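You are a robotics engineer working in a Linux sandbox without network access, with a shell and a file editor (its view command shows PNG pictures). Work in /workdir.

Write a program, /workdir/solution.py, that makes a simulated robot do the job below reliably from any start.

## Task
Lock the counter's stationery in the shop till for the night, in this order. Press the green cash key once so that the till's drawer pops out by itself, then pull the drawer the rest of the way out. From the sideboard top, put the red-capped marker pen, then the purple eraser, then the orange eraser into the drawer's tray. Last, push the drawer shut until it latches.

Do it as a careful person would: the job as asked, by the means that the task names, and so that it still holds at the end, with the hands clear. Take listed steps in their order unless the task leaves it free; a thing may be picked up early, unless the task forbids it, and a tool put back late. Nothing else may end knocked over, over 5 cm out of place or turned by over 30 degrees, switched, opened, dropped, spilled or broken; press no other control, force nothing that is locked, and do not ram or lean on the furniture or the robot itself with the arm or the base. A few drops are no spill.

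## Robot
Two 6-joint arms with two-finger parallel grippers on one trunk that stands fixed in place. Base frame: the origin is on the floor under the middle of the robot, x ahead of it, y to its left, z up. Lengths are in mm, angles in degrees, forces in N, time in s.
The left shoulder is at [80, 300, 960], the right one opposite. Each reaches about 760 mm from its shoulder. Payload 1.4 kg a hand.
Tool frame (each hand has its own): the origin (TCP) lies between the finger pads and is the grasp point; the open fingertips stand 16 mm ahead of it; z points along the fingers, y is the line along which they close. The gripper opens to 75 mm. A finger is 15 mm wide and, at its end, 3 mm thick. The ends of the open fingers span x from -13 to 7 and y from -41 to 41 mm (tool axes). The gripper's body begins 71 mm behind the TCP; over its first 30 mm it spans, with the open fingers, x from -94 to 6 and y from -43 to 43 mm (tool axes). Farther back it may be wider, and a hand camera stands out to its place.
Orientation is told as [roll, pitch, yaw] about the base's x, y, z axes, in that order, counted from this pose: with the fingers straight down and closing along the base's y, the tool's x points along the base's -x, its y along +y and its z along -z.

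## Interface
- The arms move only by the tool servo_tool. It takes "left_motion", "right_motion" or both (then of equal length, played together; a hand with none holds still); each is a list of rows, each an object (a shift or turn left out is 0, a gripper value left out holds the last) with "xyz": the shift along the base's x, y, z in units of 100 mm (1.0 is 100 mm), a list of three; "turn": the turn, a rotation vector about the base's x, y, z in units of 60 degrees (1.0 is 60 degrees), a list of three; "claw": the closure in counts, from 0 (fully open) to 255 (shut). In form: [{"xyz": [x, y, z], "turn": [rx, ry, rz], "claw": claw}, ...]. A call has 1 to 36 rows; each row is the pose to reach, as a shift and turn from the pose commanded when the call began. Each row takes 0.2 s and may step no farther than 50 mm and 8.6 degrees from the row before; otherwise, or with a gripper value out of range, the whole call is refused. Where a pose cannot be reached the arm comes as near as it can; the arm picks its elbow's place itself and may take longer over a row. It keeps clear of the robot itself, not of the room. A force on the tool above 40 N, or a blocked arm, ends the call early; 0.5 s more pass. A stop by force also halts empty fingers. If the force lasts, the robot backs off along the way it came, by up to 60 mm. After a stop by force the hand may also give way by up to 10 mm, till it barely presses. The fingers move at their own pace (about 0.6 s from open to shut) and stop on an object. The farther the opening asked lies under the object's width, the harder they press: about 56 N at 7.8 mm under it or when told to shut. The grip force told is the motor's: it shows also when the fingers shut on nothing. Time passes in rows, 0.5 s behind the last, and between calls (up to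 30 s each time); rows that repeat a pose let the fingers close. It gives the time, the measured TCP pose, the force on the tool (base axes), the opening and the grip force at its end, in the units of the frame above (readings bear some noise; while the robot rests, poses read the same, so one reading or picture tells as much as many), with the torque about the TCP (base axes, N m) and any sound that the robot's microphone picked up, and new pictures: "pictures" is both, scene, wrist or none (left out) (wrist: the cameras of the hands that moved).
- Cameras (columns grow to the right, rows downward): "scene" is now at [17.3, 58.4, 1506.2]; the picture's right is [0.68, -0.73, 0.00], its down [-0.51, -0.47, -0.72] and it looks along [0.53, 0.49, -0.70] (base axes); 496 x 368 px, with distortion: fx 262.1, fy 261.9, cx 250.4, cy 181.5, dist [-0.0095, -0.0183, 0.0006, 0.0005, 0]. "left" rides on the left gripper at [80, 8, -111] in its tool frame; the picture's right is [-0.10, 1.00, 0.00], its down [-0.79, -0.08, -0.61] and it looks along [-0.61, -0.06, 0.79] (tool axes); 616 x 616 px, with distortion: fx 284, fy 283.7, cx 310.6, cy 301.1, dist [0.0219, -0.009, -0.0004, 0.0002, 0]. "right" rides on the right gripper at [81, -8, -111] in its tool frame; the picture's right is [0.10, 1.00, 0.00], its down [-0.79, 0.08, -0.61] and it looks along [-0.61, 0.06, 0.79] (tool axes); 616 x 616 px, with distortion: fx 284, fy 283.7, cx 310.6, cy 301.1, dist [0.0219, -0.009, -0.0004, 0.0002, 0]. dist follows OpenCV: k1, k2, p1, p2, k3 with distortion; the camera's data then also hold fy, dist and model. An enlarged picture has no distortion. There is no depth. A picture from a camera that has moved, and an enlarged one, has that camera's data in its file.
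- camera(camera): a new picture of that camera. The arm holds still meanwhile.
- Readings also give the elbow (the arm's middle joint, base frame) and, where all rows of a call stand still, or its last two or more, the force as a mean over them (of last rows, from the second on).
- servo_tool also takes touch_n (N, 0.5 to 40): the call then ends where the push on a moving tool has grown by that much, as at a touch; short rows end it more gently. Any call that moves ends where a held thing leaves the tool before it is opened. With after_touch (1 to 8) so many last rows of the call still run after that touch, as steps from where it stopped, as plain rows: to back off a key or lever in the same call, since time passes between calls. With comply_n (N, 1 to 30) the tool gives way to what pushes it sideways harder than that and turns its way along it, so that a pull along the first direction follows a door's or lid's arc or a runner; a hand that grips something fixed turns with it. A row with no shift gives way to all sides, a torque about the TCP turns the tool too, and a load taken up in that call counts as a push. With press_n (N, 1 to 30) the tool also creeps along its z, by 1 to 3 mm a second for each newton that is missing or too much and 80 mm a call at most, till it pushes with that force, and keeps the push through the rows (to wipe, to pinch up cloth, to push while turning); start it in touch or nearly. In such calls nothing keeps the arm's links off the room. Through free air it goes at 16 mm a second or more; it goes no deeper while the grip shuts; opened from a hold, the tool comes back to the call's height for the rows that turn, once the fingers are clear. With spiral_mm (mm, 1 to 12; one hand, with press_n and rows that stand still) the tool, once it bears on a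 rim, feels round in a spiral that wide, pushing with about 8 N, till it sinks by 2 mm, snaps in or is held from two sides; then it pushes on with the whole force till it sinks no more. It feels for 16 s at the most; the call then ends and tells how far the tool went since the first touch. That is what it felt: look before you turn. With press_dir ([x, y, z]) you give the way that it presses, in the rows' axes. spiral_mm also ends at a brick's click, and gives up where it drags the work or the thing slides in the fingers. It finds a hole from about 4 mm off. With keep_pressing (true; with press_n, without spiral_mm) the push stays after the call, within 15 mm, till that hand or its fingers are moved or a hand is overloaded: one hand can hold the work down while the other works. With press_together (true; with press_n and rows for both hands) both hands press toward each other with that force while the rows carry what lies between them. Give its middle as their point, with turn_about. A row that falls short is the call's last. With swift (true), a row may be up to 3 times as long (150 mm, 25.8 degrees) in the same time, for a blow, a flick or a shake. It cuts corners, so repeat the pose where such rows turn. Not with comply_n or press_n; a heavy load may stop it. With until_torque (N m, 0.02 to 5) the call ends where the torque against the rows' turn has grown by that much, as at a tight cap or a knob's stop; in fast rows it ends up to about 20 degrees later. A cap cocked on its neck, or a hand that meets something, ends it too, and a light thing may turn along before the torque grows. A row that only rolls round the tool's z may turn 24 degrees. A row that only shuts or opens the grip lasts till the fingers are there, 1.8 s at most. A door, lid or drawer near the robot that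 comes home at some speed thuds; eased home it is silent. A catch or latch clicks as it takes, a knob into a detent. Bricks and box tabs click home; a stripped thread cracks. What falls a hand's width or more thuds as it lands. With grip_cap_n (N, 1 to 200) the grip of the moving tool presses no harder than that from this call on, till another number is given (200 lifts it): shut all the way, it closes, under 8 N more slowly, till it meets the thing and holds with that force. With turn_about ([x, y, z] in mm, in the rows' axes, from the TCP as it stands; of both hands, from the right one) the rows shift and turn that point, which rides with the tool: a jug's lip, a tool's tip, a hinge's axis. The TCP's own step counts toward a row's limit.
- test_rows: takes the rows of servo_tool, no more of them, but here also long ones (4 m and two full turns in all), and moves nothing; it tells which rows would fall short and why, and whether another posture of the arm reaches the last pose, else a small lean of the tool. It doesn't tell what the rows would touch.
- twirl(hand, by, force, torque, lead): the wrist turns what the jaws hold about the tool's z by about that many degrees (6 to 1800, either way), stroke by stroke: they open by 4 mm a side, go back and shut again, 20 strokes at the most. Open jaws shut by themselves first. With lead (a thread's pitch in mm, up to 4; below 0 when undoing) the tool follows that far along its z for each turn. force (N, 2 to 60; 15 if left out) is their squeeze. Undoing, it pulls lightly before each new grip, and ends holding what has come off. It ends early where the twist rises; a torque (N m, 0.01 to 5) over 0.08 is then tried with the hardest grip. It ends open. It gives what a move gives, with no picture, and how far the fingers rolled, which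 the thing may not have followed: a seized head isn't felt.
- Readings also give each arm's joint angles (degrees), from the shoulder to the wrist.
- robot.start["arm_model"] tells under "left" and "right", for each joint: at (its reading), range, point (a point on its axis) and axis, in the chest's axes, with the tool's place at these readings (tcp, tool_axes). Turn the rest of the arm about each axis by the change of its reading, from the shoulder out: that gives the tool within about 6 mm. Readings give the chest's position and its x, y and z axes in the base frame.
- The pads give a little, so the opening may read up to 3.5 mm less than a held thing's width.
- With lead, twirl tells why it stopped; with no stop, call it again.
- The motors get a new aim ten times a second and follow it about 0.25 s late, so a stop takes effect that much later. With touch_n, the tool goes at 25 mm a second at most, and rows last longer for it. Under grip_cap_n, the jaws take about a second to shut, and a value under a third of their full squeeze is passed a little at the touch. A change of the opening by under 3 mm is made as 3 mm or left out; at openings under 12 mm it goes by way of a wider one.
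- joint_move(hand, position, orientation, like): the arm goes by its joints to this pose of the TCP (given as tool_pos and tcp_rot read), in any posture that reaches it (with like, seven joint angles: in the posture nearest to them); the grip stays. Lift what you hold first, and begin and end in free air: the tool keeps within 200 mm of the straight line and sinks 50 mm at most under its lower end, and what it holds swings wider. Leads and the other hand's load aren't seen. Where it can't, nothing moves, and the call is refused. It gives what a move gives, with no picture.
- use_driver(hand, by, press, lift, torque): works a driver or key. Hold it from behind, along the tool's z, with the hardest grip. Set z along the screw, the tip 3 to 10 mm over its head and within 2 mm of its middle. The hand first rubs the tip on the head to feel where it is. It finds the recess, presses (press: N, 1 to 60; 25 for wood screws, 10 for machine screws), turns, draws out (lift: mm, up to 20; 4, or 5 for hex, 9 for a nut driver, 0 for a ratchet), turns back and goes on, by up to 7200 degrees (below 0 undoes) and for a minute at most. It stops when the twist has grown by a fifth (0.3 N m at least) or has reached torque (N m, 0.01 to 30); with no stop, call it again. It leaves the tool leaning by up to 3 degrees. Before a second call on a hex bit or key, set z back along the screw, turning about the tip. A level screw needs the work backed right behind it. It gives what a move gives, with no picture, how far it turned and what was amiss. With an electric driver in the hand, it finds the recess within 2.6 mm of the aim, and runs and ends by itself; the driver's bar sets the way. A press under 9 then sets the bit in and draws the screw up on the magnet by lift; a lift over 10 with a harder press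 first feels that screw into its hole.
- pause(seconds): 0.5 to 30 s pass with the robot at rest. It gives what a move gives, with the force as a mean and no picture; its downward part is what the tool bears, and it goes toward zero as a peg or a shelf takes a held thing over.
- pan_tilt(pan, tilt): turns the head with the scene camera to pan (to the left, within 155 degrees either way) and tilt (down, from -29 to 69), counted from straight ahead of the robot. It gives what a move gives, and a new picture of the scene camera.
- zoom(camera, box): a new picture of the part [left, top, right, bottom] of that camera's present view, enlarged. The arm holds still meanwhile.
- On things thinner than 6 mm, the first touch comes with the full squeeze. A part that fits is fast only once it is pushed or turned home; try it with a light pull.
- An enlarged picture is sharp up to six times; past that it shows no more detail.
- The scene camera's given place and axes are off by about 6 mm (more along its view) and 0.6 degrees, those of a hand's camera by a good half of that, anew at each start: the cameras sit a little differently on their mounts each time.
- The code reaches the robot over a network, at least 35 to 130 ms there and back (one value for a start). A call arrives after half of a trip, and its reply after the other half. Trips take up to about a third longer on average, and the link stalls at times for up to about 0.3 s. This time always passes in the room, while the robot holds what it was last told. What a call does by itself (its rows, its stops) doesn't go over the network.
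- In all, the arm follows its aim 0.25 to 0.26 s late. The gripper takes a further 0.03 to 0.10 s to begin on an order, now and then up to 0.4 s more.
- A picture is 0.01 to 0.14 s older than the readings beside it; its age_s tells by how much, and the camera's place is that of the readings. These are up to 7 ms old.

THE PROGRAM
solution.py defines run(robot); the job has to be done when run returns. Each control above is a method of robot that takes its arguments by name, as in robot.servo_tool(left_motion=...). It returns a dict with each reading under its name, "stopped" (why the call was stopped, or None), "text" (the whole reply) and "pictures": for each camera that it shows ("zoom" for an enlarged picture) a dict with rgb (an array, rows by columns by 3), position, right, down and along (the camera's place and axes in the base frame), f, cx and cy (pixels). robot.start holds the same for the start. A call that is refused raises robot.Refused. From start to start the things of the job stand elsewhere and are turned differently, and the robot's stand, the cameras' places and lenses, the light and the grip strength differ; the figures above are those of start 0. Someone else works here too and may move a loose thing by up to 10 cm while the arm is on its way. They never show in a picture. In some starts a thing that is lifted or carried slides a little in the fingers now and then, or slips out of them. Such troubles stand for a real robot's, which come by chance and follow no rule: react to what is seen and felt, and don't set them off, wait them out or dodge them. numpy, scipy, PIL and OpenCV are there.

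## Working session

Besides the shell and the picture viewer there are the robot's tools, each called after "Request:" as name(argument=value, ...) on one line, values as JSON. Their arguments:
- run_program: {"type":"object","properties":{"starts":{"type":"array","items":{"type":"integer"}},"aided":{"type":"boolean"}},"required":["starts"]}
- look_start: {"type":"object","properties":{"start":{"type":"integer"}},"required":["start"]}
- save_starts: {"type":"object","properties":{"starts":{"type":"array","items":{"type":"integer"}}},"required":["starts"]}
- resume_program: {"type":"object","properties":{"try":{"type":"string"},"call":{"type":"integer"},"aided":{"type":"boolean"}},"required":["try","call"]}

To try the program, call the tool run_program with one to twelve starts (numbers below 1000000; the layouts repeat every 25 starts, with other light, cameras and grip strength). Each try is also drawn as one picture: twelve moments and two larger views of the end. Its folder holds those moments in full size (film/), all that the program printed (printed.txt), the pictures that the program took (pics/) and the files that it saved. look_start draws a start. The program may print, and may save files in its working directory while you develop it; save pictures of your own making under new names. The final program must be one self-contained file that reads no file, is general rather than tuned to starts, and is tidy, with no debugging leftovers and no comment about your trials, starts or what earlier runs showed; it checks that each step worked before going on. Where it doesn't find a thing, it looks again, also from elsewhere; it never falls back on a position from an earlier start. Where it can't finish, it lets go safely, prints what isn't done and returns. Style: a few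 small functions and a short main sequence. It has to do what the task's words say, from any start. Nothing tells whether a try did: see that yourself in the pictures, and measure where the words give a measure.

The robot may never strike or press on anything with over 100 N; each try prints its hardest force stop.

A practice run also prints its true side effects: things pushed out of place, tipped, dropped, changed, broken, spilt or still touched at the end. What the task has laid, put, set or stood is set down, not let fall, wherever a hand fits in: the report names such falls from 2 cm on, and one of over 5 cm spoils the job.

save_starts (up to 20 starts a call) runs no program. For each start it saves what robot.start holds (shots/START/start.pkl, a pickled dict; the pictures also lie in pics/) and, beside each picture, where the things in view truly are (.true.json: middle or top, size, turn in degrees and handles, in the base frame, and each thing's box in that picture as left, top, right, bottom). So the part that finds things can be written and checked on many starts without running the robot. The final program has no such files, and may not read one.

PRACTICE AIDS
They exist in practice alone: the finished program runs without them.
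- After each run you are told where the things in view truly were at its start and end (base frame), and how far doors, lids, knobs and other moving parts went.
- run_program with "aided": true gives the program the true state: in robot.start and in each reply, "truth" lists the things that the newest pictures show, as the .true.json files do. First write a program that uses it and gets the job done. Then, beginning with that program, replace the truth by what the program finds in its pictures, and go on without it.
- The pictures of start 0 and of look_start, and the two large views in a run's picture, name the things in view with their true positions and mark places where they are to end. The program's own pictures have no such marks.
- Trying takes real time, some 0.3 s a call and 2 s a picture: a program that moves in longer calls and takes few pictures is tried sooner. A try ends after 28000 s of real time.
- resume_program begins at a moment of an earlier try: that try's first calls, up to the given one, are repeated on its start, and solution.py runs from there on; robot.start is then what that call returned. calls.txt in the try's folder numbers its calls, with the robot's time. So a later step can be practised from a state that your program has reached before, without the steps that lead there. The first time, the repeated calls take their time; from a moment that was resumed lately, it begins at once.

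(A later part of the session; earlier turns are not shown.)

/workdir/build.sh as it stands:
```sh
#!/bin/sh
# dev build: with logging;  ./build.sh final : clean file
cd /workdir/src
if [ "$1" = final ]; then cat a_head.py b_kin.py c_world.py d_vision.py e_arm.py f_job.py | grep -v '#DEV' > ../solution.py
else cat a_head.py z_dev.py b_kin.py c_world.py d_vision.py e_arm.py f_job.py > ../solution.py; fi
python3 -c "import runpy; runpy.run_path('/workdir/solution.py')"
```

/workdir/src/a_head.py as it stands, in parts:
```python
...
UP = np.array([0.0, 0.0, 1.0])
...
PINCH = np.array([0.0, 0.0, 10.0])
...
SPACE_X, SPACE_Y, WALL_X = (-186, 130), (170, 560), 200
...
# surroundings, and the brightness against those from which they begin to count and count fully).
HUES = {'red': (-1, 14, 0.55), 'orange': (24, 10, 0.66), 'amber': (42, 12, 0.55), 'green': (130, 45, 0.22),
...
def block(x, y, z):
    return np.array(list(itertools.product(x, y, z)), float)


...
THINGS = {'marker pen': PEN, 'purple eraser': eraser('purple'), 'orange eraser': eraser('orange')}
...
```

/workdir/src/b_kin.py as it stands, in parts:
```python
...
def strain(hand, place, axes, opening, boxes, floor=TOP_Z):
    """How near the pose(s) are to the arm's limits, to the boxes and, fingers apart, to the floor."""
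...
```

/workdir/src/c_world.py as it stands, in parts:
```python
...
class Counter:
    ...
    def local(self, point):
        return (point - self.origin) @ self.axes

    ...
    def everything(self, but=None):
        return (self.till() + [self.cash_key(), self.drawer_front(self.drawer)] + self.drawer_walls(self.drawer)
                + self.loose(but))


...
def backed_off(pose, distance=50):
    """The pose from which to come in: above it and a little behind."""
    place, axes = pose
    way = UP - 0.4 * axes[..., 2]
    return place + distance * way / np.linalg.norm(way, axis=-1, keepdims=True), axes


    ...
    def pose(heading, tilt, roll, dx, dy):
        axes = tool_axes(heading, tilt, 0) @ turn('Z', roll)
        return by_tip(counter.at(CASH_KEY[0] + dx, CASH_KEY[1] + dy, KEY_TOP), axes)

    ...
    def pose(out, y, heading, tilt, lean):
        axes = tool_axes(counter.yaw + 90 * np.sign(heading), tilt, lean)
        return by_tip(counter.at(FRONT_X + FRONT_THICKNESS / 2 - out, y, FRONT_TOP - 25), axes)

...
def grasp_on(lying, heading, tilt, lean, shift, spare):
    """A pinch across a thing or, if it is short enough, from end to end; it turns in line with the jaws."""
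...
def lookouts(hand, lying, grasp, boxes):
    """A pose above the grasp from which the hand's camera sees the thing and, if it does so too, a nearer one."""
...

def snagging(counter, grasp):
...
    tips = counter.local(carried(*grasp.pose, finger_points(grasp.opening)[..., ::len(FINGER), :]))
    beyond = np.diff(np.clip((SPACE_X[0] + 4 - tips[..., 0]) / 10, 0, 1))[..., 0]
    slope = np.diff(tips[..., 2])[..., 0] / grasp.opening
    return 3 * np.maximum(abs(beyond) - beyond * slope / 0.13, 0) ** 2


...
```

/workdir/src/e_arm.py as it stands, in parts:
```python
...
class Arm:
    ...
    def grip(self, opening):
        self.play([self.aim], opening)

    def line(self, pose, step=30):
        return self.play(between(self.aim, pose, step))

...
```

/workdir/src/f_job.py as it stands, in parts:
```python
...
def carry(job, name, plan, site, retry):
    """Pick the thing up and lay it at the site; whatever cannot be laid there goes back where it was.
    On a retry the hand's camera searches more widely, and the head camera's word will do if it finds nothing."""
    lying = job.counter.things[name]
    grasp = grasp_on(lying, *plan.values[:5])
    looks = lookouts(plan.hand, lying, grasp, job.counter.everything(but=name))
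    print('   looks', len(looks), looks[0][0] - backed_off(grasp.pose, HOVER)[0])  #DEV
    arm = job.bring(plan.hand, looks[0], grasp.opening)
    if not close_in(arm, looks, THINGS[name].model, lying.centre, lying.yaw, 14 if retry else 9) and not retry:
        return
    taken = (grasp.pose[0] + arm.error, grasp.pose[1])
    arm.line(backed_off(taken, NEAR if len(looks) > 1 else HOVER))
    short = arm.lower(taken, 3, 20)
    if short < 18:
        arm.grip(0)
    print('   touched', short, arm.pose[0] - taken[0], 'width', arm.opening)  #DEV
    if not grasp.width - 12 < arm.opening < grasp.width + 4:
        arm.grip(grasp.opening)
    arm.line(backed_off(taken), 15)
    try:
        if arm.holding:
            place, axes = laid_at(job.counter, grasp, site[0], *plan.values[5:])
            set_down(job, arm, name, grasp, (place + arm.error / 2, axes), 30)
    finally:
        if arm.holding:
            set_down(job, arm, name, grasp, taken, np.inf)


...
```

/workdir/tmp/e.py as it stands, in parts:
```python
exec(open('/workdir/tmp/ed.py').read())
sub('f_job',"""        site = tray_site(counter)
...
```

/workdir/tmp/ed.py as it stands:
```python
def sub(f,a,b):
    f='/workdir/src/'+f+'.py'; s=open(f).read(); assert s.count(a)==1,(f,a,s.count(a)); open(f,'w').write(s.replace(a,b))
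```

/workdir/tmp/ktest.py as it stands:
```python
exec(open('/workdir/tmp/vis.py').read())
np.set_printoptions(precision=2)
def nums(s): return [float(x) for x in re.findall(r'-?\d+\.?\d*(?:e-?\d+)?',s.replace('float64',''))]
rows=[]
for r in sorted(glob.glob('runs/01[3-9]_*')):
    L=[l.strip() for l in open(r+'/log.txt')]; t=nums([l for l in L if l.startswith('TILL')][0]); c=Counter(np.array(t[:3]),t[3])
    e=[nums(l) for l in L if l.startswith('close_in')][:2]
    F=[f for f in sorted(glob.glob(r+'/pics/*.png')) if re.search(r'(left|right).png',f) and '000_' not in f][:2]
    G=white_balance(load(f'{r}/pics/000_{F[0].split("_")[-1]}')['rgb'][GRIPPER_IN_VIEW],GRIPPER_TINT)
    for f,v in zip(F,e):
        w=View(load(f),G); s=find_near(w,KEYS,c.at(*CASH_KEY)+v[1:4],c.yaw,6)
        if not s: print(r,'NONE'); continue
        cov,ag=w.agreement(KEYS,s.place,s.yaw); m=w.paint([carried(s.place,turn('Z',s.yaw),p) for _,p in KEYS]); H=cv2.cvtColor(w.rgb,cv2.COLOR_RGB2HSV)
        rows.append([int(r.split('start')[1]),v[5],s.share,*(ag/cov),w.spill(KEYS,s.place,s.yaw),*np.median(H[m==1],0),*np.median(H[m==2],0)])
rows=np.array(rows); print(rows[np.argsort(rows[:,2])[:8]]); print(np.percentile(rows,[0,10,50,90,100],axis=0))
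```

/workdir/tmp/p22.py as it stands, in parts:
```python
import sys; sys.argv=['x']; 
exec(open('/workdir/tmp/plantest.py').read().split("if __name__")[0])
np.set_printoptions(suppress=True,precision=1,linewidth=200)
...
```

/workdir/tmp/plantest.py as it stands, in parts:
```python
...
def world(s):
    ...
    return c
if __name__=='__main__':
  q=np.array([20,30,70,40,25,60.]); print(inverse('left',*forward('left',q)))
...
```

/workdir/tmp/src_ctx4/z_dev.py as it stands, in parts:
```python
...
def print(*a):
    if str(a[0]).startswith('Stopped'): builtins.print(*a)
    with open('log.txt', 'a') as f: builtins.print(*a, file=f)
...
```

```bash
cd /workdir && python3 - <<'E'
exec(open('/workdir/tmp/ed.py').read())
sub('a_head',"'green': (130, 45, 0.22)","'green': (125, 52, 0.17)")
sub('c_world',"""def snagging(counter, grasp):
""","""def lifted(hand, counter, pose, boxes):
    \"\"\"The pose to lift a thing to: clear of the boxes, and in from the sideboard's edge so that it cannot fall off.\"\"\"
    place, axes = backed_off(pose)
    shifts = block(range(0, 81, 10), range(0, 41, 10), [0]) @ counter.axes.T
    x, y, _ = counter.local(place + shifts + axes @ PINCH).T
    costs = (sum(strain(hand, pose[0] + share * (place + shifts - pose[0]), axes, 25, boxes) for share in (0.5, 1))
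             + (y[0] > SPACE_Y[0]) * (np.maximum(SPACE_X[0] + 65 - x, 0) / 25) ** 2 + (shifts ** 2).sum(1) / 100 ** 2)
    return place + shifts[costs.argmin()], axes


def snagging(counter, grasp):
""")
sub('f_job',"""    lying = job.counter.things[name]
    grasp = grasp_on(lying, *plan.values[:5])
    looks = lookouts(plan.hand, lying, grasp, job.counter.everything(but=name))
""","""    lying, boxes = job.counter.things[name], job.counter.everything(but=name)
    grasp = grasp_on(lying, *plan.values[:5])
    looks, (aloft, _) = lookouts(plan.hand, lying, grasp, boxes), lifted(plan.hand, job.counter, grasp.pose, boxes)
""")
sub('f_job',"""        arm.grip(grasp.opening)
    arm.line(backed_off(taken), 15)
    try:
        if arm.holding:
""","""        arm.grip(grasp.opening)
        arm.line(backed_off(taken), 15)
        return
    try:
        arm.line((taken[0] + 12 * UP, taken[1]), 15)
        arm.line((aloft + arm.error, taken[1]), 15)
        if arm.holding:
""")
E
sed -i 's/    return place + shifts\[costs.argmin()\], axes$/    return place + shifts[costs.argmin()]/; s/"""The pose to lift a thing to: clear/"""Where to lift a thing to: clear/' src/c_world.py
python3 - <<'E'
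exec(open('/workdir/tmp/ed.py').read())
sub('f_job',"looks, (aloft, _) = lookouts","looks, aloft = lookouts")
E
./build.sh; python3 tmp/ktest.py | tail -12
cat > tmp/lifttest.py <<'E'
import sys; sys.argv=['x']
exec(open('/workdir/tmp/plantest.py').read().split("if __name__")[0])
import re
for l in open('/workdir/tmp/after.txt'):
    m=re.match(r'(\d+) (\w+) (\w) .*\[(.*)\]',l)
    if not m: continue
    c=world(int(m[1])); c.drawer=150; name=[n for n in THINGS if n.startswith(m[2])][0]; v=np.array(m[4].split(),float); v[3]/=10
    for n in list(THINGS)[:list(THINGS).index(name)]: c.things.pop(n,None)
    hand='left' if m[3]=='l' else 'right'; g=grasp_on(c.things[name],*v[:5]); b=c.everything(name); a=lifted(hand,c,g.pose,b)
    sh=(a-backed_off(g.pose)[0])@c.axes
    if abs(sh).max()>1: print(m[1],m[2],c.local(c.things[name].centre),'->',c.local(a+g.pose[1]@PINCH),sh,'strain %.1f %.1f'%(strain(hand,*backed_off(g.pose),25,b),strain(hand,a,g.pose[1],25,b)))
E
python3 tmp/lifttest.py
```

```text
 [310.     0.47   0.64   0.68   0.71   0.04 131.11   0.22   0.58  38.53   0.64   0.69]
 [353.     0.49   0.64   0.75   0.72   0.08 112.3    0.25   0.46  38.12   0.63   0.63]
 [310.     0.56   0.65   0.92   0.79   0.14 130.05   0.26   0.84  43.58   0.62   0.99]
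 [353.     0.49   0.66   0.77   0.75   0.09 122.57   0.24   0.65  39.11   0.63   0.84]
 [501.     0.49   0.67   0.74   0.83   0.06 119.12   0.24   0.51  38.63   0.64   0.71]
 [343.     0.71   0.72   0.99   0.73   0.   121.5    0.35   0.48  40.93   0.71   0.65]
 [397.     0.76   0.77   0.94   0.87   0.1  126.16   0.3    0.61  39.11   0.63   0.66]]
[[  9.     0.42   0.53   0.58   0.71   0.   101.11   0.22   0.31  37.85   0.62   0.39]
 [312.     0.71   0.77   0.87   0.83   0.   116.24   0.29   0.44  38.7    0.66   0.53]
 [339.     0.91   0.93   0.98   0.95   0.   122.7    0.33   0.54  40.76   0.73   0.71]
 [472.     0.97   0.97   1.     0.98   0.06 127.08   0.34   0.69  42.47   0.76   0.9 ]
 [511.     0.99   0.99   1.     0.99   0.14 131.25   0.36   0.84  46.98   0.78   0.99]]
1 pur [-170.  234.    6.] -> [-124.  242.   59.] [50.  0.  0.] strain 0.0 0.0
3 mar [-124.  231.    9.] -> [-118.  236.   58.] [20.  0.  0.] strain 0.0 0.0
3 pur [-180.  318.    6.] -> [-129.  322.   59.] [50.  0.  0.] strain 0.0 0.0
4 mar [-167.  396.    9.] -> [-147.  417.   59.] [20. 40.  0.] strain 0.0 0.9
4 ora [-34. 353.   6.] -> [-48. 352.  59.] [ 0. 10.  0.] strain 0.0 0.0
7 mar [-160.  376.   10.] -> [-124.  382.   59.] [40.  0.  0.] strain 0.0 0.0
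7 ora [-50. 192.   6.] -> [-57. 218.  62.] [ 0. 20.  0.] strain 0.1 0.0
8 pur [-172.  264.    6.] -> [-137.  263.   57.] [40.  0.  0.] strain 0.0 0.4
8 ora [  6. 210.   6.] -> [ -6. 222.  60.] [ 0. 10.  0.] strain 0.2 0.4
14 mar [-133.  427.    9.] -> [-129.  411.   57.] [20.  0.  0.] strain 0.0 0.0
14 pur [-173.  309.    6.] -> [-166.  316.   59.] [10.  0.  0.] strain 0.0 0.8
14 ora [-29. 283.   6.] -> [-46. 330.  60.] [ 0. 30.  0.] strain 0.4 0.2
17 pur [-159.  280.    6.] -> [-160.  277.   57.] [10.  0.  0.] strain 0.0 0.3
18 mar [-161.  321.    9.] -> [-152.  324.   58.] [10. 10.  0.] strain 0.0 0.3
21 mar [-62. 371.   9.] -> [-75. 363.  59.] [ 0. 10.  0.] strain 0.1 0.0
21 pur [-157.  263.    6.] -> [-122.  267.   58.] [40.  0.  0.] strain 0.0 0.0
22 pur [-174.  290.    6.] -> [-120.  300.   59.] [50.  0.  0.] strain 0.0 0.0
22 ora [-146.  201.    6.] -> [-126.  211.   57.] [20.  0.  0.] strain 0.0 0.0
23 mar [-133.  410.    9.] -> [-125.  409.   58.] [30.  0.  0.] strain 0.0 0.0
23 pur [-172.  331.    6.] -> [-157.  324.   59.] [20.  0.  0.] strain 0.0 1.1
```

```bash
cd /workdir && wc -l src/*.py solution.py && ls runs | tail
```

```text
    88 src/a_head.py
   117 src/b_kin.py
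   268 src/c_world.py
   195 src/d_vision.py
   134 src/e_arm.py
   266 src/f_job.py
    12 src/z_dev.py
  1080 solution.py
  2160 total
016_start348
016_start353
016_start422
016_start447
018_start353
018_start472
018_start501
018_start505
018_start511
018_start9
```

```bash
cd /workdir && cat src/a_head.py src/b_kin.py src/c_world.py
```

```text
"""Lock the stationery in the shop till: open the drawer, put three things in, shut it.

The head camera finds the till and the things, a search over hand poses picks a hand and a way to
reach each place, the hand camera corrects the last stretch, and heights are found by touch.
Lengths are in mm and angles in degrees. A pose is (TCP position, tool axes) in the base frame.
"""
import itertools
from collections import namedtuple

import cv2
import numpy as np
from scipy.optimize import differential_evolution, minimize
from scipy.spatial.transform import Rotation

# The arms. Their joints are heading, shoulder, elbow, wrist pitch, wrist yaw and roll.
SIDE = {'left': 1, 'right': -1}
UPPER_ARM, FOREARM, FOREARM_BEND, WRIST, HAND, CRANK = 264.0, 252.3, 13.76, 73.9, 166.4, 43.9
JOINT_RANGE = np.array([[-148, -88, 2, -88, -88, -118], [148, 118, 160, 88, 88, 118]])
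LONGEST_SPAN = UPPER_ARM + FOREARM - 8
PARKED = np.array([128, 15, 72, 82, 0, 0])
UP = np.array([0.0, 0.0, 1.0])
DOWN = np.diag([-1.0, 1.0, -1.0])

# The hand in tool axes: a finger's outline (x, thickness, z) and the rest as balls (x, y, z, radius).
FINGER = np.array([(6, 0, 16), (-4, 3, 16), (6, 3, 16), (6, 6, 0), (6, 12, -15), (6, 20, -30), (6, 28, -45),
                   (6, 28, -62), (-20, 6, 1), (-36, 12, -14), (-54, 20, -29), (-75, 26, -42), (-94, 28, -52),
                   (-22, 20, -30), (-20, 28, -47), (-48, 28, -47)], float)
PALM = np.array([(x, y, -74, 7) for x in (0, -30, -60, -88) for y in (-37, 37)]
                + [(0, 0, -74, 7), (-85, 0, -90, 14), (-44, 0, -105, 30), (-44, 0, -140, 32),
                   (-44, 0, -170, 42), (15, 0, -111, 7), (45, 0, -111, 7)], float)
FINGERTIP = np.array([2.0, 0.0, 16.0])
CAMERA, SIGHT = np.array([80.0, 0.0, -111.0]), np.array([-0.17, 0.0, 0.98])
GRIPPER_IN_VIEW = np.s_[470:600, 240:400]
PINCH = np.array([0.0, 0.0, 10.0])
FULL_OPENING, HOVER, NEAR = 75, 85, 40

# The sideboard's height, and the till in its own axes: x into it, y to its left, z up from the middle of its foot.
TOP_Z = 800.0
KEY_TOP, KEY_X, KEY_PITCH = 138, -70, 56
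CASH_KEY = np.array([KEY_X, -2 * KEY_PITCH, KEY_TOP], float)
TRAVEL, FRONT_X, FRONT_THICKNESS, FRONT_BOTTOM, FRONT_TOP = 150, -182, 10, 11, 84
TRAY_X, TRAY_Y, TRAY_FLOOR = (-171, -61), 145, 16
SPACE_X, SPACE_Y, WALL_X = (-186, 130), (170, 560), 200

# Colours: (hue, its spread, least saturation), or for the pale ones (most saturation, width in pixels of the
# surroundings, and the brightness against those from which they begin to count and count fully).
HUES = {'red': (-1, 14, 0.55), 'orange': (24, 10, 0.66), 'amber': (42, 12, 0.55), 'green': (125, 52, 0.17),
        'blue': (235, 35, 0.25), 'purple': (285, 36, 0.23)}
WHITES = {'white': (0.36, 151, 1.15, 1.65), 'ivory': (0.5, 85, 1.04, 1.16)}
DECK_TINT, GRIPPER_TINT = np.array([1.07, 1, 0.85]), np.array([1.04, 1, 0.93])

Thing = namedtuple('Thing', 'size model')
Sighting = namedtuple('Sighting', 'place yaw share')
Box = namedtuple('Box', 'centre half yaw margin')
Grasp = namedtuple('Grasp', 'pose opening width load cost')
Plan = namedtuple('Plan', 'cost hand values')


class Failed(Exception):
    """A step of the job could not be done."""


# ---------------------------------------------------------------- models: convex parts, each of one colour

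def block(x, y, z):
    return np.array(list(itertools.product(x, y, z)), float)


def rod(x, radius):
    return np.array([(end, radius * np.cos(a), radius * np.sin(a)) for end in x for a in np.arange(12) * np.pi / 6])


def eraser(colour):
    return Thing((62, 22, 12), ((colour, block((-30, 8), (-11.3, 11.3), (-5.5, 5.5))),
                                ('white', block((8, 30), (-10.4, 10.4), (-5.7, 5.7))),
                                ('white', block((-30.5, -30), (-10, 10), (-5, 5)))))


KEYS = (('green', block((-18.6, 18.6), (-18.6, 18.6), (-8.5, 0))),
        ('amber', block((-18.6, 18.6), (37.4, 74.6), (-8.5, 0))))
KEY_ROW = KEYS + (('ivory', block((-18, 18), (94, 242), (-1, 0))),)
LAST_KEY = (('ivory', block((-18.3, 18.3), (-18.3, 18.3), (-4, 0))),)
PEN = Thing((135, 18, 18), (('red', rod((-67, -19), 9)), ('white', rod((-19, 60), 8.4)), ('red', rod((60, 67), 8.4))))
THINGS = {'marker pen': PEN, 'purple eraser': eraser('purple'), 'orange eraser': eraser('orange')}
ROBOT_PLATE = Box(np.array([0.0, 0.0, 860.0]), np.array([175.0, 420.0, 45.0]), 0, 30)
BELOW_TOP = Box(np.array([0.0, 0.0, TOP_Z - 500]), np.array([2000.0, 2000.0, 500.0]), 0, 20)


# ---------------------------------------------------------------- geometry

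def turn(axes, *angles):
    """Rotation(s) about the named moving axes, one after the other."""
    total = np.eye(3)
    for axis, angle in zip(axes, angles):
        cross = np.cross(np.eye(3), np.eye(3)['XYZ'.index(axis)])
        angle = np.radians(angle)[..., None, None]
        total = total @ (np.eye(3) + np.sin(angle) * cross + (1 - np.cos(angle)) * (cross @ cross))
    return total


def tool_axes(heading, tilt, lean):
    """Fingers tilted from straight down toward the heading, closing across it at a slope of lean."""
    return turn('ZXY', heading, lean, -tilt) @ DOWN


def wrap(angle, period=360):
    return (angle + period / 2) % period - period / 2


def box_corners(box, wider=0):
    return box.centre + (block((-1, 1), (-1, 1), (-1, 1)) * (box.half + wider)) @ turn('Z', box.yaw).T


def shoulder(hand):
    return np.array([60.0, 300.0 * SIDE[hand], 960.0])


def forward(hand, joints):
    """The pose(s) for these joint angles."""
    heading, upper, elbow, pitch, yaw, roll = np.moveaxis(joints, -1, 0)
    links = ((20, 90), (UPPER_ARM, upper), (FOREARM, upper + elbow - FOREARM_BEND), (WRIST, upper + elbow + pitch))
    wrist = shoulder(hand) + sum(length * turn('ZY', heading, angle)[..., 2] for length, angle in links)
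    axes = turn('ZY', heading, upper + elbow + pitch) @ turn('XZ', yaw, roll)
    return wrist + axes @ [CRANK, 0, HAND], axes


def inverse(hand, place, axes):
    """Joint angles for the pose(s), and how far the elbow could still stretch."""
    x, y, z = np.moveaxis(place - axes @ [CRANK, 0, HAND] - shoulder(hand), -1, 0)
    heading = np.degrees(np.arctan2(y, x))
    local = turn('Z', -heading) @ axes
    pitch = np.arctan2(local[..., 0, 2], local[..., 2, 2]) % (2 * np.pi)
    yaw = -np.arcsin(np.clip(local[..., 1, 2], -1, 1))
    roll = np.arctan2(local[..., 1, 0], local[..., 1, 1])
    out, up = np.hypot(x, y) - 20 - WRIST * np.sin(pitch), z - WRIST * np.cos(pitch)
    span = np.hypot(out, up)
    reached = np.clip(span, 50, LONGEST_SPAN)
    elbow = np.arccos((reached ** 2 - UPPER_ARM ** 2 - FOREARM ** 2) / (2 * UPPER_ARM * FOREARM))
    upper = np.arctan2(out, up) - np.arctan2(FOREARM * np.sin(elbow), UPPER_ARM + FOREARM * np.cos(elbow))
    angles = np.degrees(np.stack([np.radians(heading), upper, elbow, pitch - upper - elbow, yaw, roll], -1))
    return angles + [0, 0, FOREARM_BEND, -FOREARM_BEND, 0, 0], LONGEST_SPAN - span


def carried(place, axes, points):
    """Points given in the axes of the pose(s), in the base frame."""
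    return place[..., None, :] + points @ np.swapaxes(axes, -1, -2)


def finger_points(opening):
    right = FINGER + np.multiply.outer(opening, [[0, 0.5, 0]])
    return np.concatenate([right, right * [1, -1, 1]], -2)


def hand_balls(hand, place, axes, opening):
    """Centres and radii of balls that cover the fingers, the hand, its camera and the wrist.
    They swell toward the back, since the hand never stands at quite the angle that it reads."""
    palm = np.vstack([PALM, (80, 8 * SIDE[hand], -111, 13)])
    joints = inverse(hand, place, axes)[0]
    link = turn('ZY', joints[..., 0], joints[..., 1:4].sum(-1))
    wrist = carried(place - axes @ [CRANK, 0, HAND], link, np.array([(-70, 0, 0), (0, 0, -WRIST)]))
    centres = [carried(place, axes, finger_points(opening)), carried(place, axes, palm[:, :3]), wrist]
    slack = 0.04 * np.linalg.norm(FINGER - FINGERTIP, axis=1)
    return np.concatenate(centres, -2), np.r_[slack, slack, palm[:, 3] + 4, 45, 50]


def gaps(centres, radii, boxes):
    """The least distance from the balls to each box, as a share of the margin that it asks for."""
    x, y, z = np.moveaxis(centres, -1, 0).astype(np.float32)
    shares = []
    for centre, half, yaw, margin in boxes:
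        cos, sin = float(np.cos(np.radians(yaw))), float(np.sin(np.radians(yaw)))
        dx, dy, dz = x - float(centre[0]), y - float(centre[1]), z - float(centre[2])
        a, b, c = (abs(d) - float(h) for d, h in zip((cos * dx + sin * dy, cos * dy - sin * dx, dz), half))
        outside = np.sqrt(np.maximum(a, 0) ** 2 + np.maximum(b, 0) ** 2 + np.maximum(c, 0) ** 2)
        shares.append((outside + np.minimum(np.maximum(np.maximum(a, b), c), 0) - radii).min(-1) / margin)
    return np.stack(shares, -1)


def penalty(share):
    """Nothing while a margin is kept, a little as it shrinks and much when it is all but gone."""
    return 2 * np.clip(1 - share, 0, 1) ** 2 + 30 * np.maximum(0.2 - share, 0)


def strain(hand, place, axes, opening, boxes, floor=TOP_Z):
    """How near the pose(s) are to the arm's limits, to the boxes and, fingers apart, to the floor."""
    joints, stretch = inverse(hand, place, axes)
    room = np.minimum(joints - JOINT_RANGE[0], JOINT_RANGE[1] - joints).min(-1)
    centres, radii = hand_balls(hand, place, axes, opening)
    height = (centres[..., 2] - radii)[..., 2 * len(FINGER):].min(-1) - floor
    return (penalty(stretch / 20) + penalty(room / 15) + penalty(height / 25)
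            + penalty(gaps(centres, radii, boxes + [ROBOT_PLATE])).sum(-1))


def search(cost, bounds, hands=SIDE, sectors=1):
    """The hand and the values within the bounds for which cost(hand, *values) is least.
    The first value's range is searched sector by sector."""
    plans = []
    for hand, sector in itertools.product(hands, itertools.pairwise(np.linspace(*bounds[0], sectors + 1))):
        best = differential_evolution(lambda values: cost(hand, *values), [sector] + bounds[1:], popsize=14, tol=0,
                                      maxiter=10 * len(bounds), strategy='randtobest1bin', recombination=0.9,
                                      vectorized=True, updating='deferred', polish=False, seed=0)
        plans.append(Plan(best.fun, hand, best.x))
    return min(plans)


# ---------------------------------------------------------------- what stands on the sideboard

class Counter:
    """The till's place, its drawer, and the boxes that the hands have to keep off."""

    def __init__(self, origin, yaw):
        self.origin, self.yaw, self.axes = origin, yaw, turn('Z', yaw)
        self.drawer = 0.0
        self.things, self.stowed = {}, set()
        self.clutter = []

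    def at(self, x, y, z):
        return self.origin + np.stack(np.broadcast_arrays(x, y, z), -1) @ self.axes.T

    def local(self, point):
        return (point - self.origin) @ self.axes

    def box(self, x, y, z, margin=20):
        return Box(self.at(np.mean(x), np.mean(y), np.mean(z)), np.ptp([x, y, z], axis=1) / 2, self.yaw, margin)

    def till(self):
        """Foot, key deck, the keys but the cash key, display, and the wall behind."""
        return [self.box((-170, 170), (-165, 165), (0, 90)), self.box((-150, 165), (-155, 155), (90, 125), 15),
                self.box((-90, -50), (-76, 132), (125, KEY_TOP)), self.box((50, 165), (-155, 155), (125, 205)),
                self.box((WALL_X, 1000), (-1000, 1000), (0, 1000))]

    def cash_key(self):
        return self.box((-90, -50), (-132, -92), (125, KEY_TOP))

    def drawer_front(self, out):
        return self.box((FRONT_X - out, FRONT_X + FRONT_THICKNESS - out), (-163, 163), (0, FRONT_TOP))

    def drawer_walls(self, out):
        """The tray's two sides, and the part of the drawer behind it."""
        front, back = TRAY_X[0] - out, TRAY_X[1] - out
        return [self.box((front, back), (side * TRAY_Y, side * (TRAY_Y + 7)), (0, 66)) for side in (1, -1)] + [
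            self.box((back, TRAY_X[1]), (-TRAY_Y - 7, TRAY_Y + 7), (0, 66))]

    def tray(self):
        return self.box(np.subtract(TRAY_X, self.drawer), (-TRAY_Y, TRAY_Y), (TRAY_FLOOR, 60))

    def slide_drawer(self, out):
        for name in self.stowed:
            box = self.things[name]
            self.things[name] = box._replace(centre=box.centre - (out - self.drawer) * self.axes[:, 0])
        self.drawer = out

    def note(self, name, seen):
        """If the thing was seen, remember where it lies and whether both of its ends are in the tray."""
        if seen is None:
            return
        print('   seen', name, self.local(seen.place), round(seen.yaw), round(seen.share, 2), 'base', seen.place)  #DEV
        box = Box(seen.place, np.array(THINGS[name].size) / 2, seen.yaw, 10)
        ends = box.centre + np.outer([-1, 1], turn('Z', box.yaw)[:, 0]) * (box.half[0] - 10)
        inside = np.all(abs((ends - self.tray().centre) @ self.axes)[:, :2] < self.tray().half[:2] + 6)
        self.things[name] = box
        self.stowed = self.stowed | {name} if inside else self.stowed - {name}

    def loose(self, but=None):
        return self.clutter + [box for name, box in self.things.items() if name != but]

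    def everything(self, but=None):
        return (self.till() + [self.cash_key(), self.drawer_front(self.drawer)] + self.drawer_walls(self.drawer)
                + self.loose(but))


# ---------------------------------------------------------------- choosing the hand's poses

def by_tip(tip, axes):
    """The pose with the fingertips at that place."""
    return tip - axes @ FINGERTIP, axes


def backed_off(pose, distance=50):
    """The pose from which to come in: above it and a little behind."""
    place, axes = pose
    way = UP - 0.4 * axes[..., 2]
    return place + distance * way / np.linalg.norm(way, axis=-1, keepdims=True), axes


def plan_press(counter):
    """Shut fingertips on the cash key, with room for the key's stroke and the drawer's jump."""
    boxes = counter.till() + counter.loose() + [counter.box((FRONT_X - TRAVEL, -170), (-163, 163), (0, FRONT_TOP))]

    def pose(heading, tilt, roll, dx, dy):
        axes = tool_axes(heading, tilt, 0) @ turn('Z', roll)
        return by_tip(counter.at(CASH_KEY[0] + dx, CASH_KEY[1] + dy, KEY_TOP), axes)

    def cost(hand, heading, tilt, roll, dx, dy):
        place, axes = pose(heading, tilt, roll, dx, dy)
        return (strain(hand, place - 3 * UP, axes, 0, boxes) + strain(hand, *backed_off((place, axes)), 0, boxes)
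                + ((tilt - 25) / 60) ** 2 + (roll / 150) ** 2 + (dx ** 2 + dy ** 2) / 10 ** 2)

    plan = search(cost, [(-120, 120), (0, 80), (-65, 65), (-13, 13), (-13, 13)])
    return plan, pose(*plan.values)


def plan_pull(counter, opening):
    """Fingers astride the top edge of the drawer's front."""
    def pose(out, y, heading, tilt, lean):
        axes = tool_axes(counter.yaw + 90 * np.sign(heading), tilt, lean)
        return by_tip(counter.at(FRONT_X + FRONT_THICKNESS / 2 - out, y, FRONT_TOP - 25), axes)

    def cost(hand, y, heading, tilt, lean):
        poses = [(out, pose(out, y, heading, tilt, lean)) for out in (counter.drawer, TRAVEL)]
        return (sum(strain(hand, *p, opening, counter.till() + counter.drawer_walls(out)) for out, p in poses)
                + strain(hand, *backed_off(poses[0][1]), opening, counter.till())
                + (y / 120) ** 2 + ((tilt - 10) / 40) ** 2 + (lean / 8) ** 2)

    plan = search(cost, [(-110, 110), (-1, 1), (-10, 45), (-12, 12)])
    return plan, pose(counter.drawer, *plan.values)


def plan_push(counter):
    """Shut fingertips against the drawer's face, from wide open to a little past shut."""
    boxes = counter.till()[1:] + counter.loose()

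    def pose(out, y, swivel, tilt, roll):
        return by_tip(counter.at(FRONT_X - out, y, 50), tool_axes(counter.yaw + swivel, tilt, 0) @ turn('Z', roll))

    def cost(hand, y, swivel, tilt, roll):
        poses = [pose(out, y, swivel, tilt, roll) for out in (counter.drawer + 40, -25)]
        return (sum(strain(hand, *p, 0, boxes, TOP_Z - 20) for p in poses)
                + (y / 120) ** 2 + (swivel / 25) ** 2 + ((tilt - 55 + abs(roll) / 6) / 10) ** 2 + (roll / 120) ** 2)

    plan = search(cost, [(-110, 110), (-35, 35), (35, 65), (-100, 100)])
    return plan, pose(counter.drawer, *plan.values)


def plan_look(counter, point):
    """A hand's camera over the point, looking down as steeply as it can."""
    def pose(heading, tilt, distance):
        axes = tool_axes(heading, tilt, 0)
        return point - axes @ CAMERA - distance[..., None] * (axes @ SIGHT), axes

    def cost(hand, heading, tilt, distance):
        return (strain(hand, *pose(heading, tilt, distance), FULL_OPENING, counter.everything(), TOP_Z + 100)
                + ((tilt + 10) / 30) ** 2 + ((distance - 260) / 60) ** 2)

    plan = search(cost, [(-120, 120), (-10, 50), (230, 330)])
    return plan, pose(*plan.values)


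def resting(pinch, axes, points, floor):
    """The pose with the pinch over that place and the lowest of the tool's points on the floor."""
    place = pinch - axes @ PINCH
    return place + np.multiply.outer(floor - carried(place, axes, points)[..., 2].min(-1), UP), axes


def grasp_on(lying, heading, tilt, lean, shift, spare):
    """A pinch across a thing or, if it is short enough, from end to end; it turns in line with the jaws."""
    length, breadth, height = 2 * lying.half
    endwise = (abs(wrap(heading - lying.yaw, 180)) > 55) & (length < FULL_OPENING - 10)
    skew = wrap(heading - lying.yaw - 90 * endwise, 180)
    along, width = np.where(endwise, breadth, length), np.where(endwise, length, breadth)
    offset = shift * (along / 2 - 8)
    axes = tool_axes(heading, tilt, lean)
    pinch = lying.centre + turn('Z', heading - skew)[..., 0] * offset[..., None]
    pose = resting(pinch, axes, finger_points(width), lying.centre[2] - height / 2)
    outline = block(np.linspace(-1, 1, 7), (-1, 1), (-1, 1)) * lying.half
    middle = pinch - turn('Z', heading)[..., 0] * offset[..., None]
    load = (carried(middle, turn('Z', heading + 90 * endwise), outline) - pose[0][..., None, :]) @ axes
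    slant = np.radians(np.minimum(abs(skew), 60))
    opening = np.minimum(width / np.cos(slant) + 12 * np.tan(slant) + spare, FULL_OPENING)
    cost = ((tilt - 10) / 60) ** 2 + (lean * width / 220) ** 2 + (skew / np.where(endwise, 10, 16)) ** 2
    cost += (shift / 0.6) ** 2 + 2.5 * endwise + ((36 - spare) / 18) ** 2
    return Grasp(pose, opening, width, load, cost)


def laid_at(counter, grasp, floor, x, y, heading, tilt, lean):
    """The pose that rests the held thing on the floor with its middle at x, y of the till."""
    axes = tool_axes(heading, tilt, lean)
    pinch = counter.at(x, y, 0) + (axes @ (PINCH - grasp.load.mean(-2))[..., None])[..., 0]
    return resting(pinch, axes, np.concatenate([grasp.load, finger_points(grasp.width)], -2), floor)


def screening(lying, pose, boxes):
    """How much the boxes come between the hand's camera and the thing: 0 for a clear view, about 1 for none."""
    sight = lying.centre + (carried(*pose, CAMERA[None]) - lying.centre) * np.linspace(0.2, 0.9, 8)[:, None]
    return np.clip(0.6 - gaps(sight, 0, boxes).min(-1), 0, 1.2)


def lookouts(hand, lying, grasp, boxes):
    """A pose above the grasp from which the hand's camera sees the thing and, if it does so too, a nearer one."""
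    (place, axes), near = backed_off(grasp.pose, HOVER), backed_off(grasp.pose, NEAR)
    shifts = block(range(-60, 61, 20), range(-60, 61, 20), (0, 20, 40))
    costs = (strain(hand, place + shifts, axes, grasp.opening, boxes) + (shifts ** 2).sum(1) / 70 ** 2
             + 8 * screening(lying, (place + shifts, axes), boxes))
    return [(place + shifts[costs.argmin()], axes)] + ([near] if screening(lying, near, boxes) < 0.35 else [])


def lifted(hand, counter, pose, boxes):
    """Where to lift a thing to: clear of the boxes, and in from the sideboard's edge so that it cannot fall off."""
    place, axes = backed_off(pose)
    shifts = block(range(0, 81, 10), range(0, 41, 10), [0]) @ counter.axes.T
    x, y, _ = counter.local(place + shifts + axes @ PINCH).T
    costs = (sum(strain(hand, pose[0] + share * (place + shifts - pose[0]), axes, 25, boxes) for share in (0.5, 1))
             + (y[0] > SPACE_Y[0]) * (np.maximum(SPACE_X[0] + 65 - x, 0) / 25) ** 2 + (shifts ** 2).sum(1) / 100 ** 2)
    return place + shifts[costs.argmin()]


def snagging(counter, grasp):
    """A finger beyond the sideboard's edge catches on it as it closes, unless it stands higher than the other."""
    tips = counter.local(carried(*grasp.pose, finger_points(grasp.opening)[..., ::len(FINGER), :]))
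    beyond = np.diff(np.clip((SPACE_X[0] + 4 - tips[..., 0]) / 10, 0, 1))[..., 0]
    slope = np.diff(tips[..., 2])[..., 0] / grasp.opening
    return 3 * np.maximum(abs(beyond) - beyond * slope / 0.13, 0) ** 2


def taking_cost(hand, lying, grasp, boxes):
    """How hard it is to come in to this grasp and to see the thing on the way."""
    floor, poses = lying.centre[2] - lying.half[2], [backed_off(grasp.pose, distance) for distance in (0, 25, 50)]
    return (grasp.cost + 1.5 * screening(lying, poses[-1], boxes)
            + sum(strain(hand, *pose, grasp.opening, boxes, floor) for pose in poses) / 2)


def laying_cost(hand, grasp, pose, floor, boxes):
    """How hard it is to come down to this pose, and how far the thing would lie from flat and free there."""
    load = carried(*pose, grasp.load)
    fall = load[..., 2].mean(-1) - floor - np.ptp(carried(*grasp.pose, grasp.load)[..., 2], axis=-1) / 2
    footprints = [Box(box.centre, box.half + 30 * UP, box.yaw, box.margin + 10) for box in boxes]
    return ((fall / 10) ** 2 + penalty(gaps(load, 0, footprints)).sum(-1)
            + sum(strain(hand, *p, np.minimum(grasp.width + 14, FULL_OPENING), boxes, floor)
                  for p in (pose, (pose[0] + 45 * UP, pose[1]), (pose[0] + 90 * UP, pose[1]))) / 2)


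def tray_site(counter):
    """The tray's floor, the area on it and the cost of each spot.
    The first thing goes toward the front and the second to the back right, which leaves room for the third."""
    middle = np.mean(TRAY_X) - counter.drawer
    best_x, best_y, x_range, y_range = ((-25, 0, 18, 500), (25, -70, 25, 60), (0, 0, 60, 500))[len(counter.stowed)]

    def cost(x, y):
        return ((x - middle - best_x) / x_range) ** 2 + ((y - best_y) / y_range) ** 2

    return TOP_Z + TRAY_FLOOR, [(middle - 30, middle + 30), (-110, 110)], cost


def handy_site(counter):
    """The same for the sideboard beside the till, best where a hand reaches both it and the tray with ease."""
    tray = counter.at(np.mean(TRAY_X) - counter.drawer, 60, 0)

    def stretch(x, y):
        return np.min([sum(np.maximum(np.linalg.norm((place - shoulder(hand))[..., :2], axis=-1) - 500, 0)
                           for place in (counter.at(x, y, 0), tray)) for hand in SIDE], 0) / 25

    return TOP_Z, [(-145, -40), (225, 420)], stretch


def plan_carry(counter, name, site, missed):
    """A grasp and a place to lay the thing, chosen together since the grasp limits the laying.
    Grasps like those of the plans that have missed are avoided."""
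    lying, boxes = counter.things[name], counter.everything(but=name)
    floor, area, site_cost = site

    def cost(hand, *values):
        grasp = grasp_on(lying, *values[:5])
        pose = laid_at(counter, grasp, floor, *values[5:])
        alike = sum(np.exp(-(((np.transpose(values[:3]) - plan.values[:3]) / 12) ** 2).sum(-1))
                    for plan in missed if plan.hand == hand)
        return (taking_cost(hand, lying, grasp, boxes) + snagging(counter, grasp) + 2 * alike
                + laying_cost(hand, grasp, pose, floor, boxes) + site_cost(*values[5:7]) + (values[9] / 20) ** 2)

    near = [hand for hand in SIDE if np.linalg.norm(lying.centre - shoulder(hand)) < 760] or SIDE
    grasping, laying = [(-170, 170), (-20, 58), (-20, 20), (-1, 1), (9, 36)], [(-170, 170), (-20, 55), (-25, 25)]
    return search(cost, grasping + area + laying, near, sectors=4)
```

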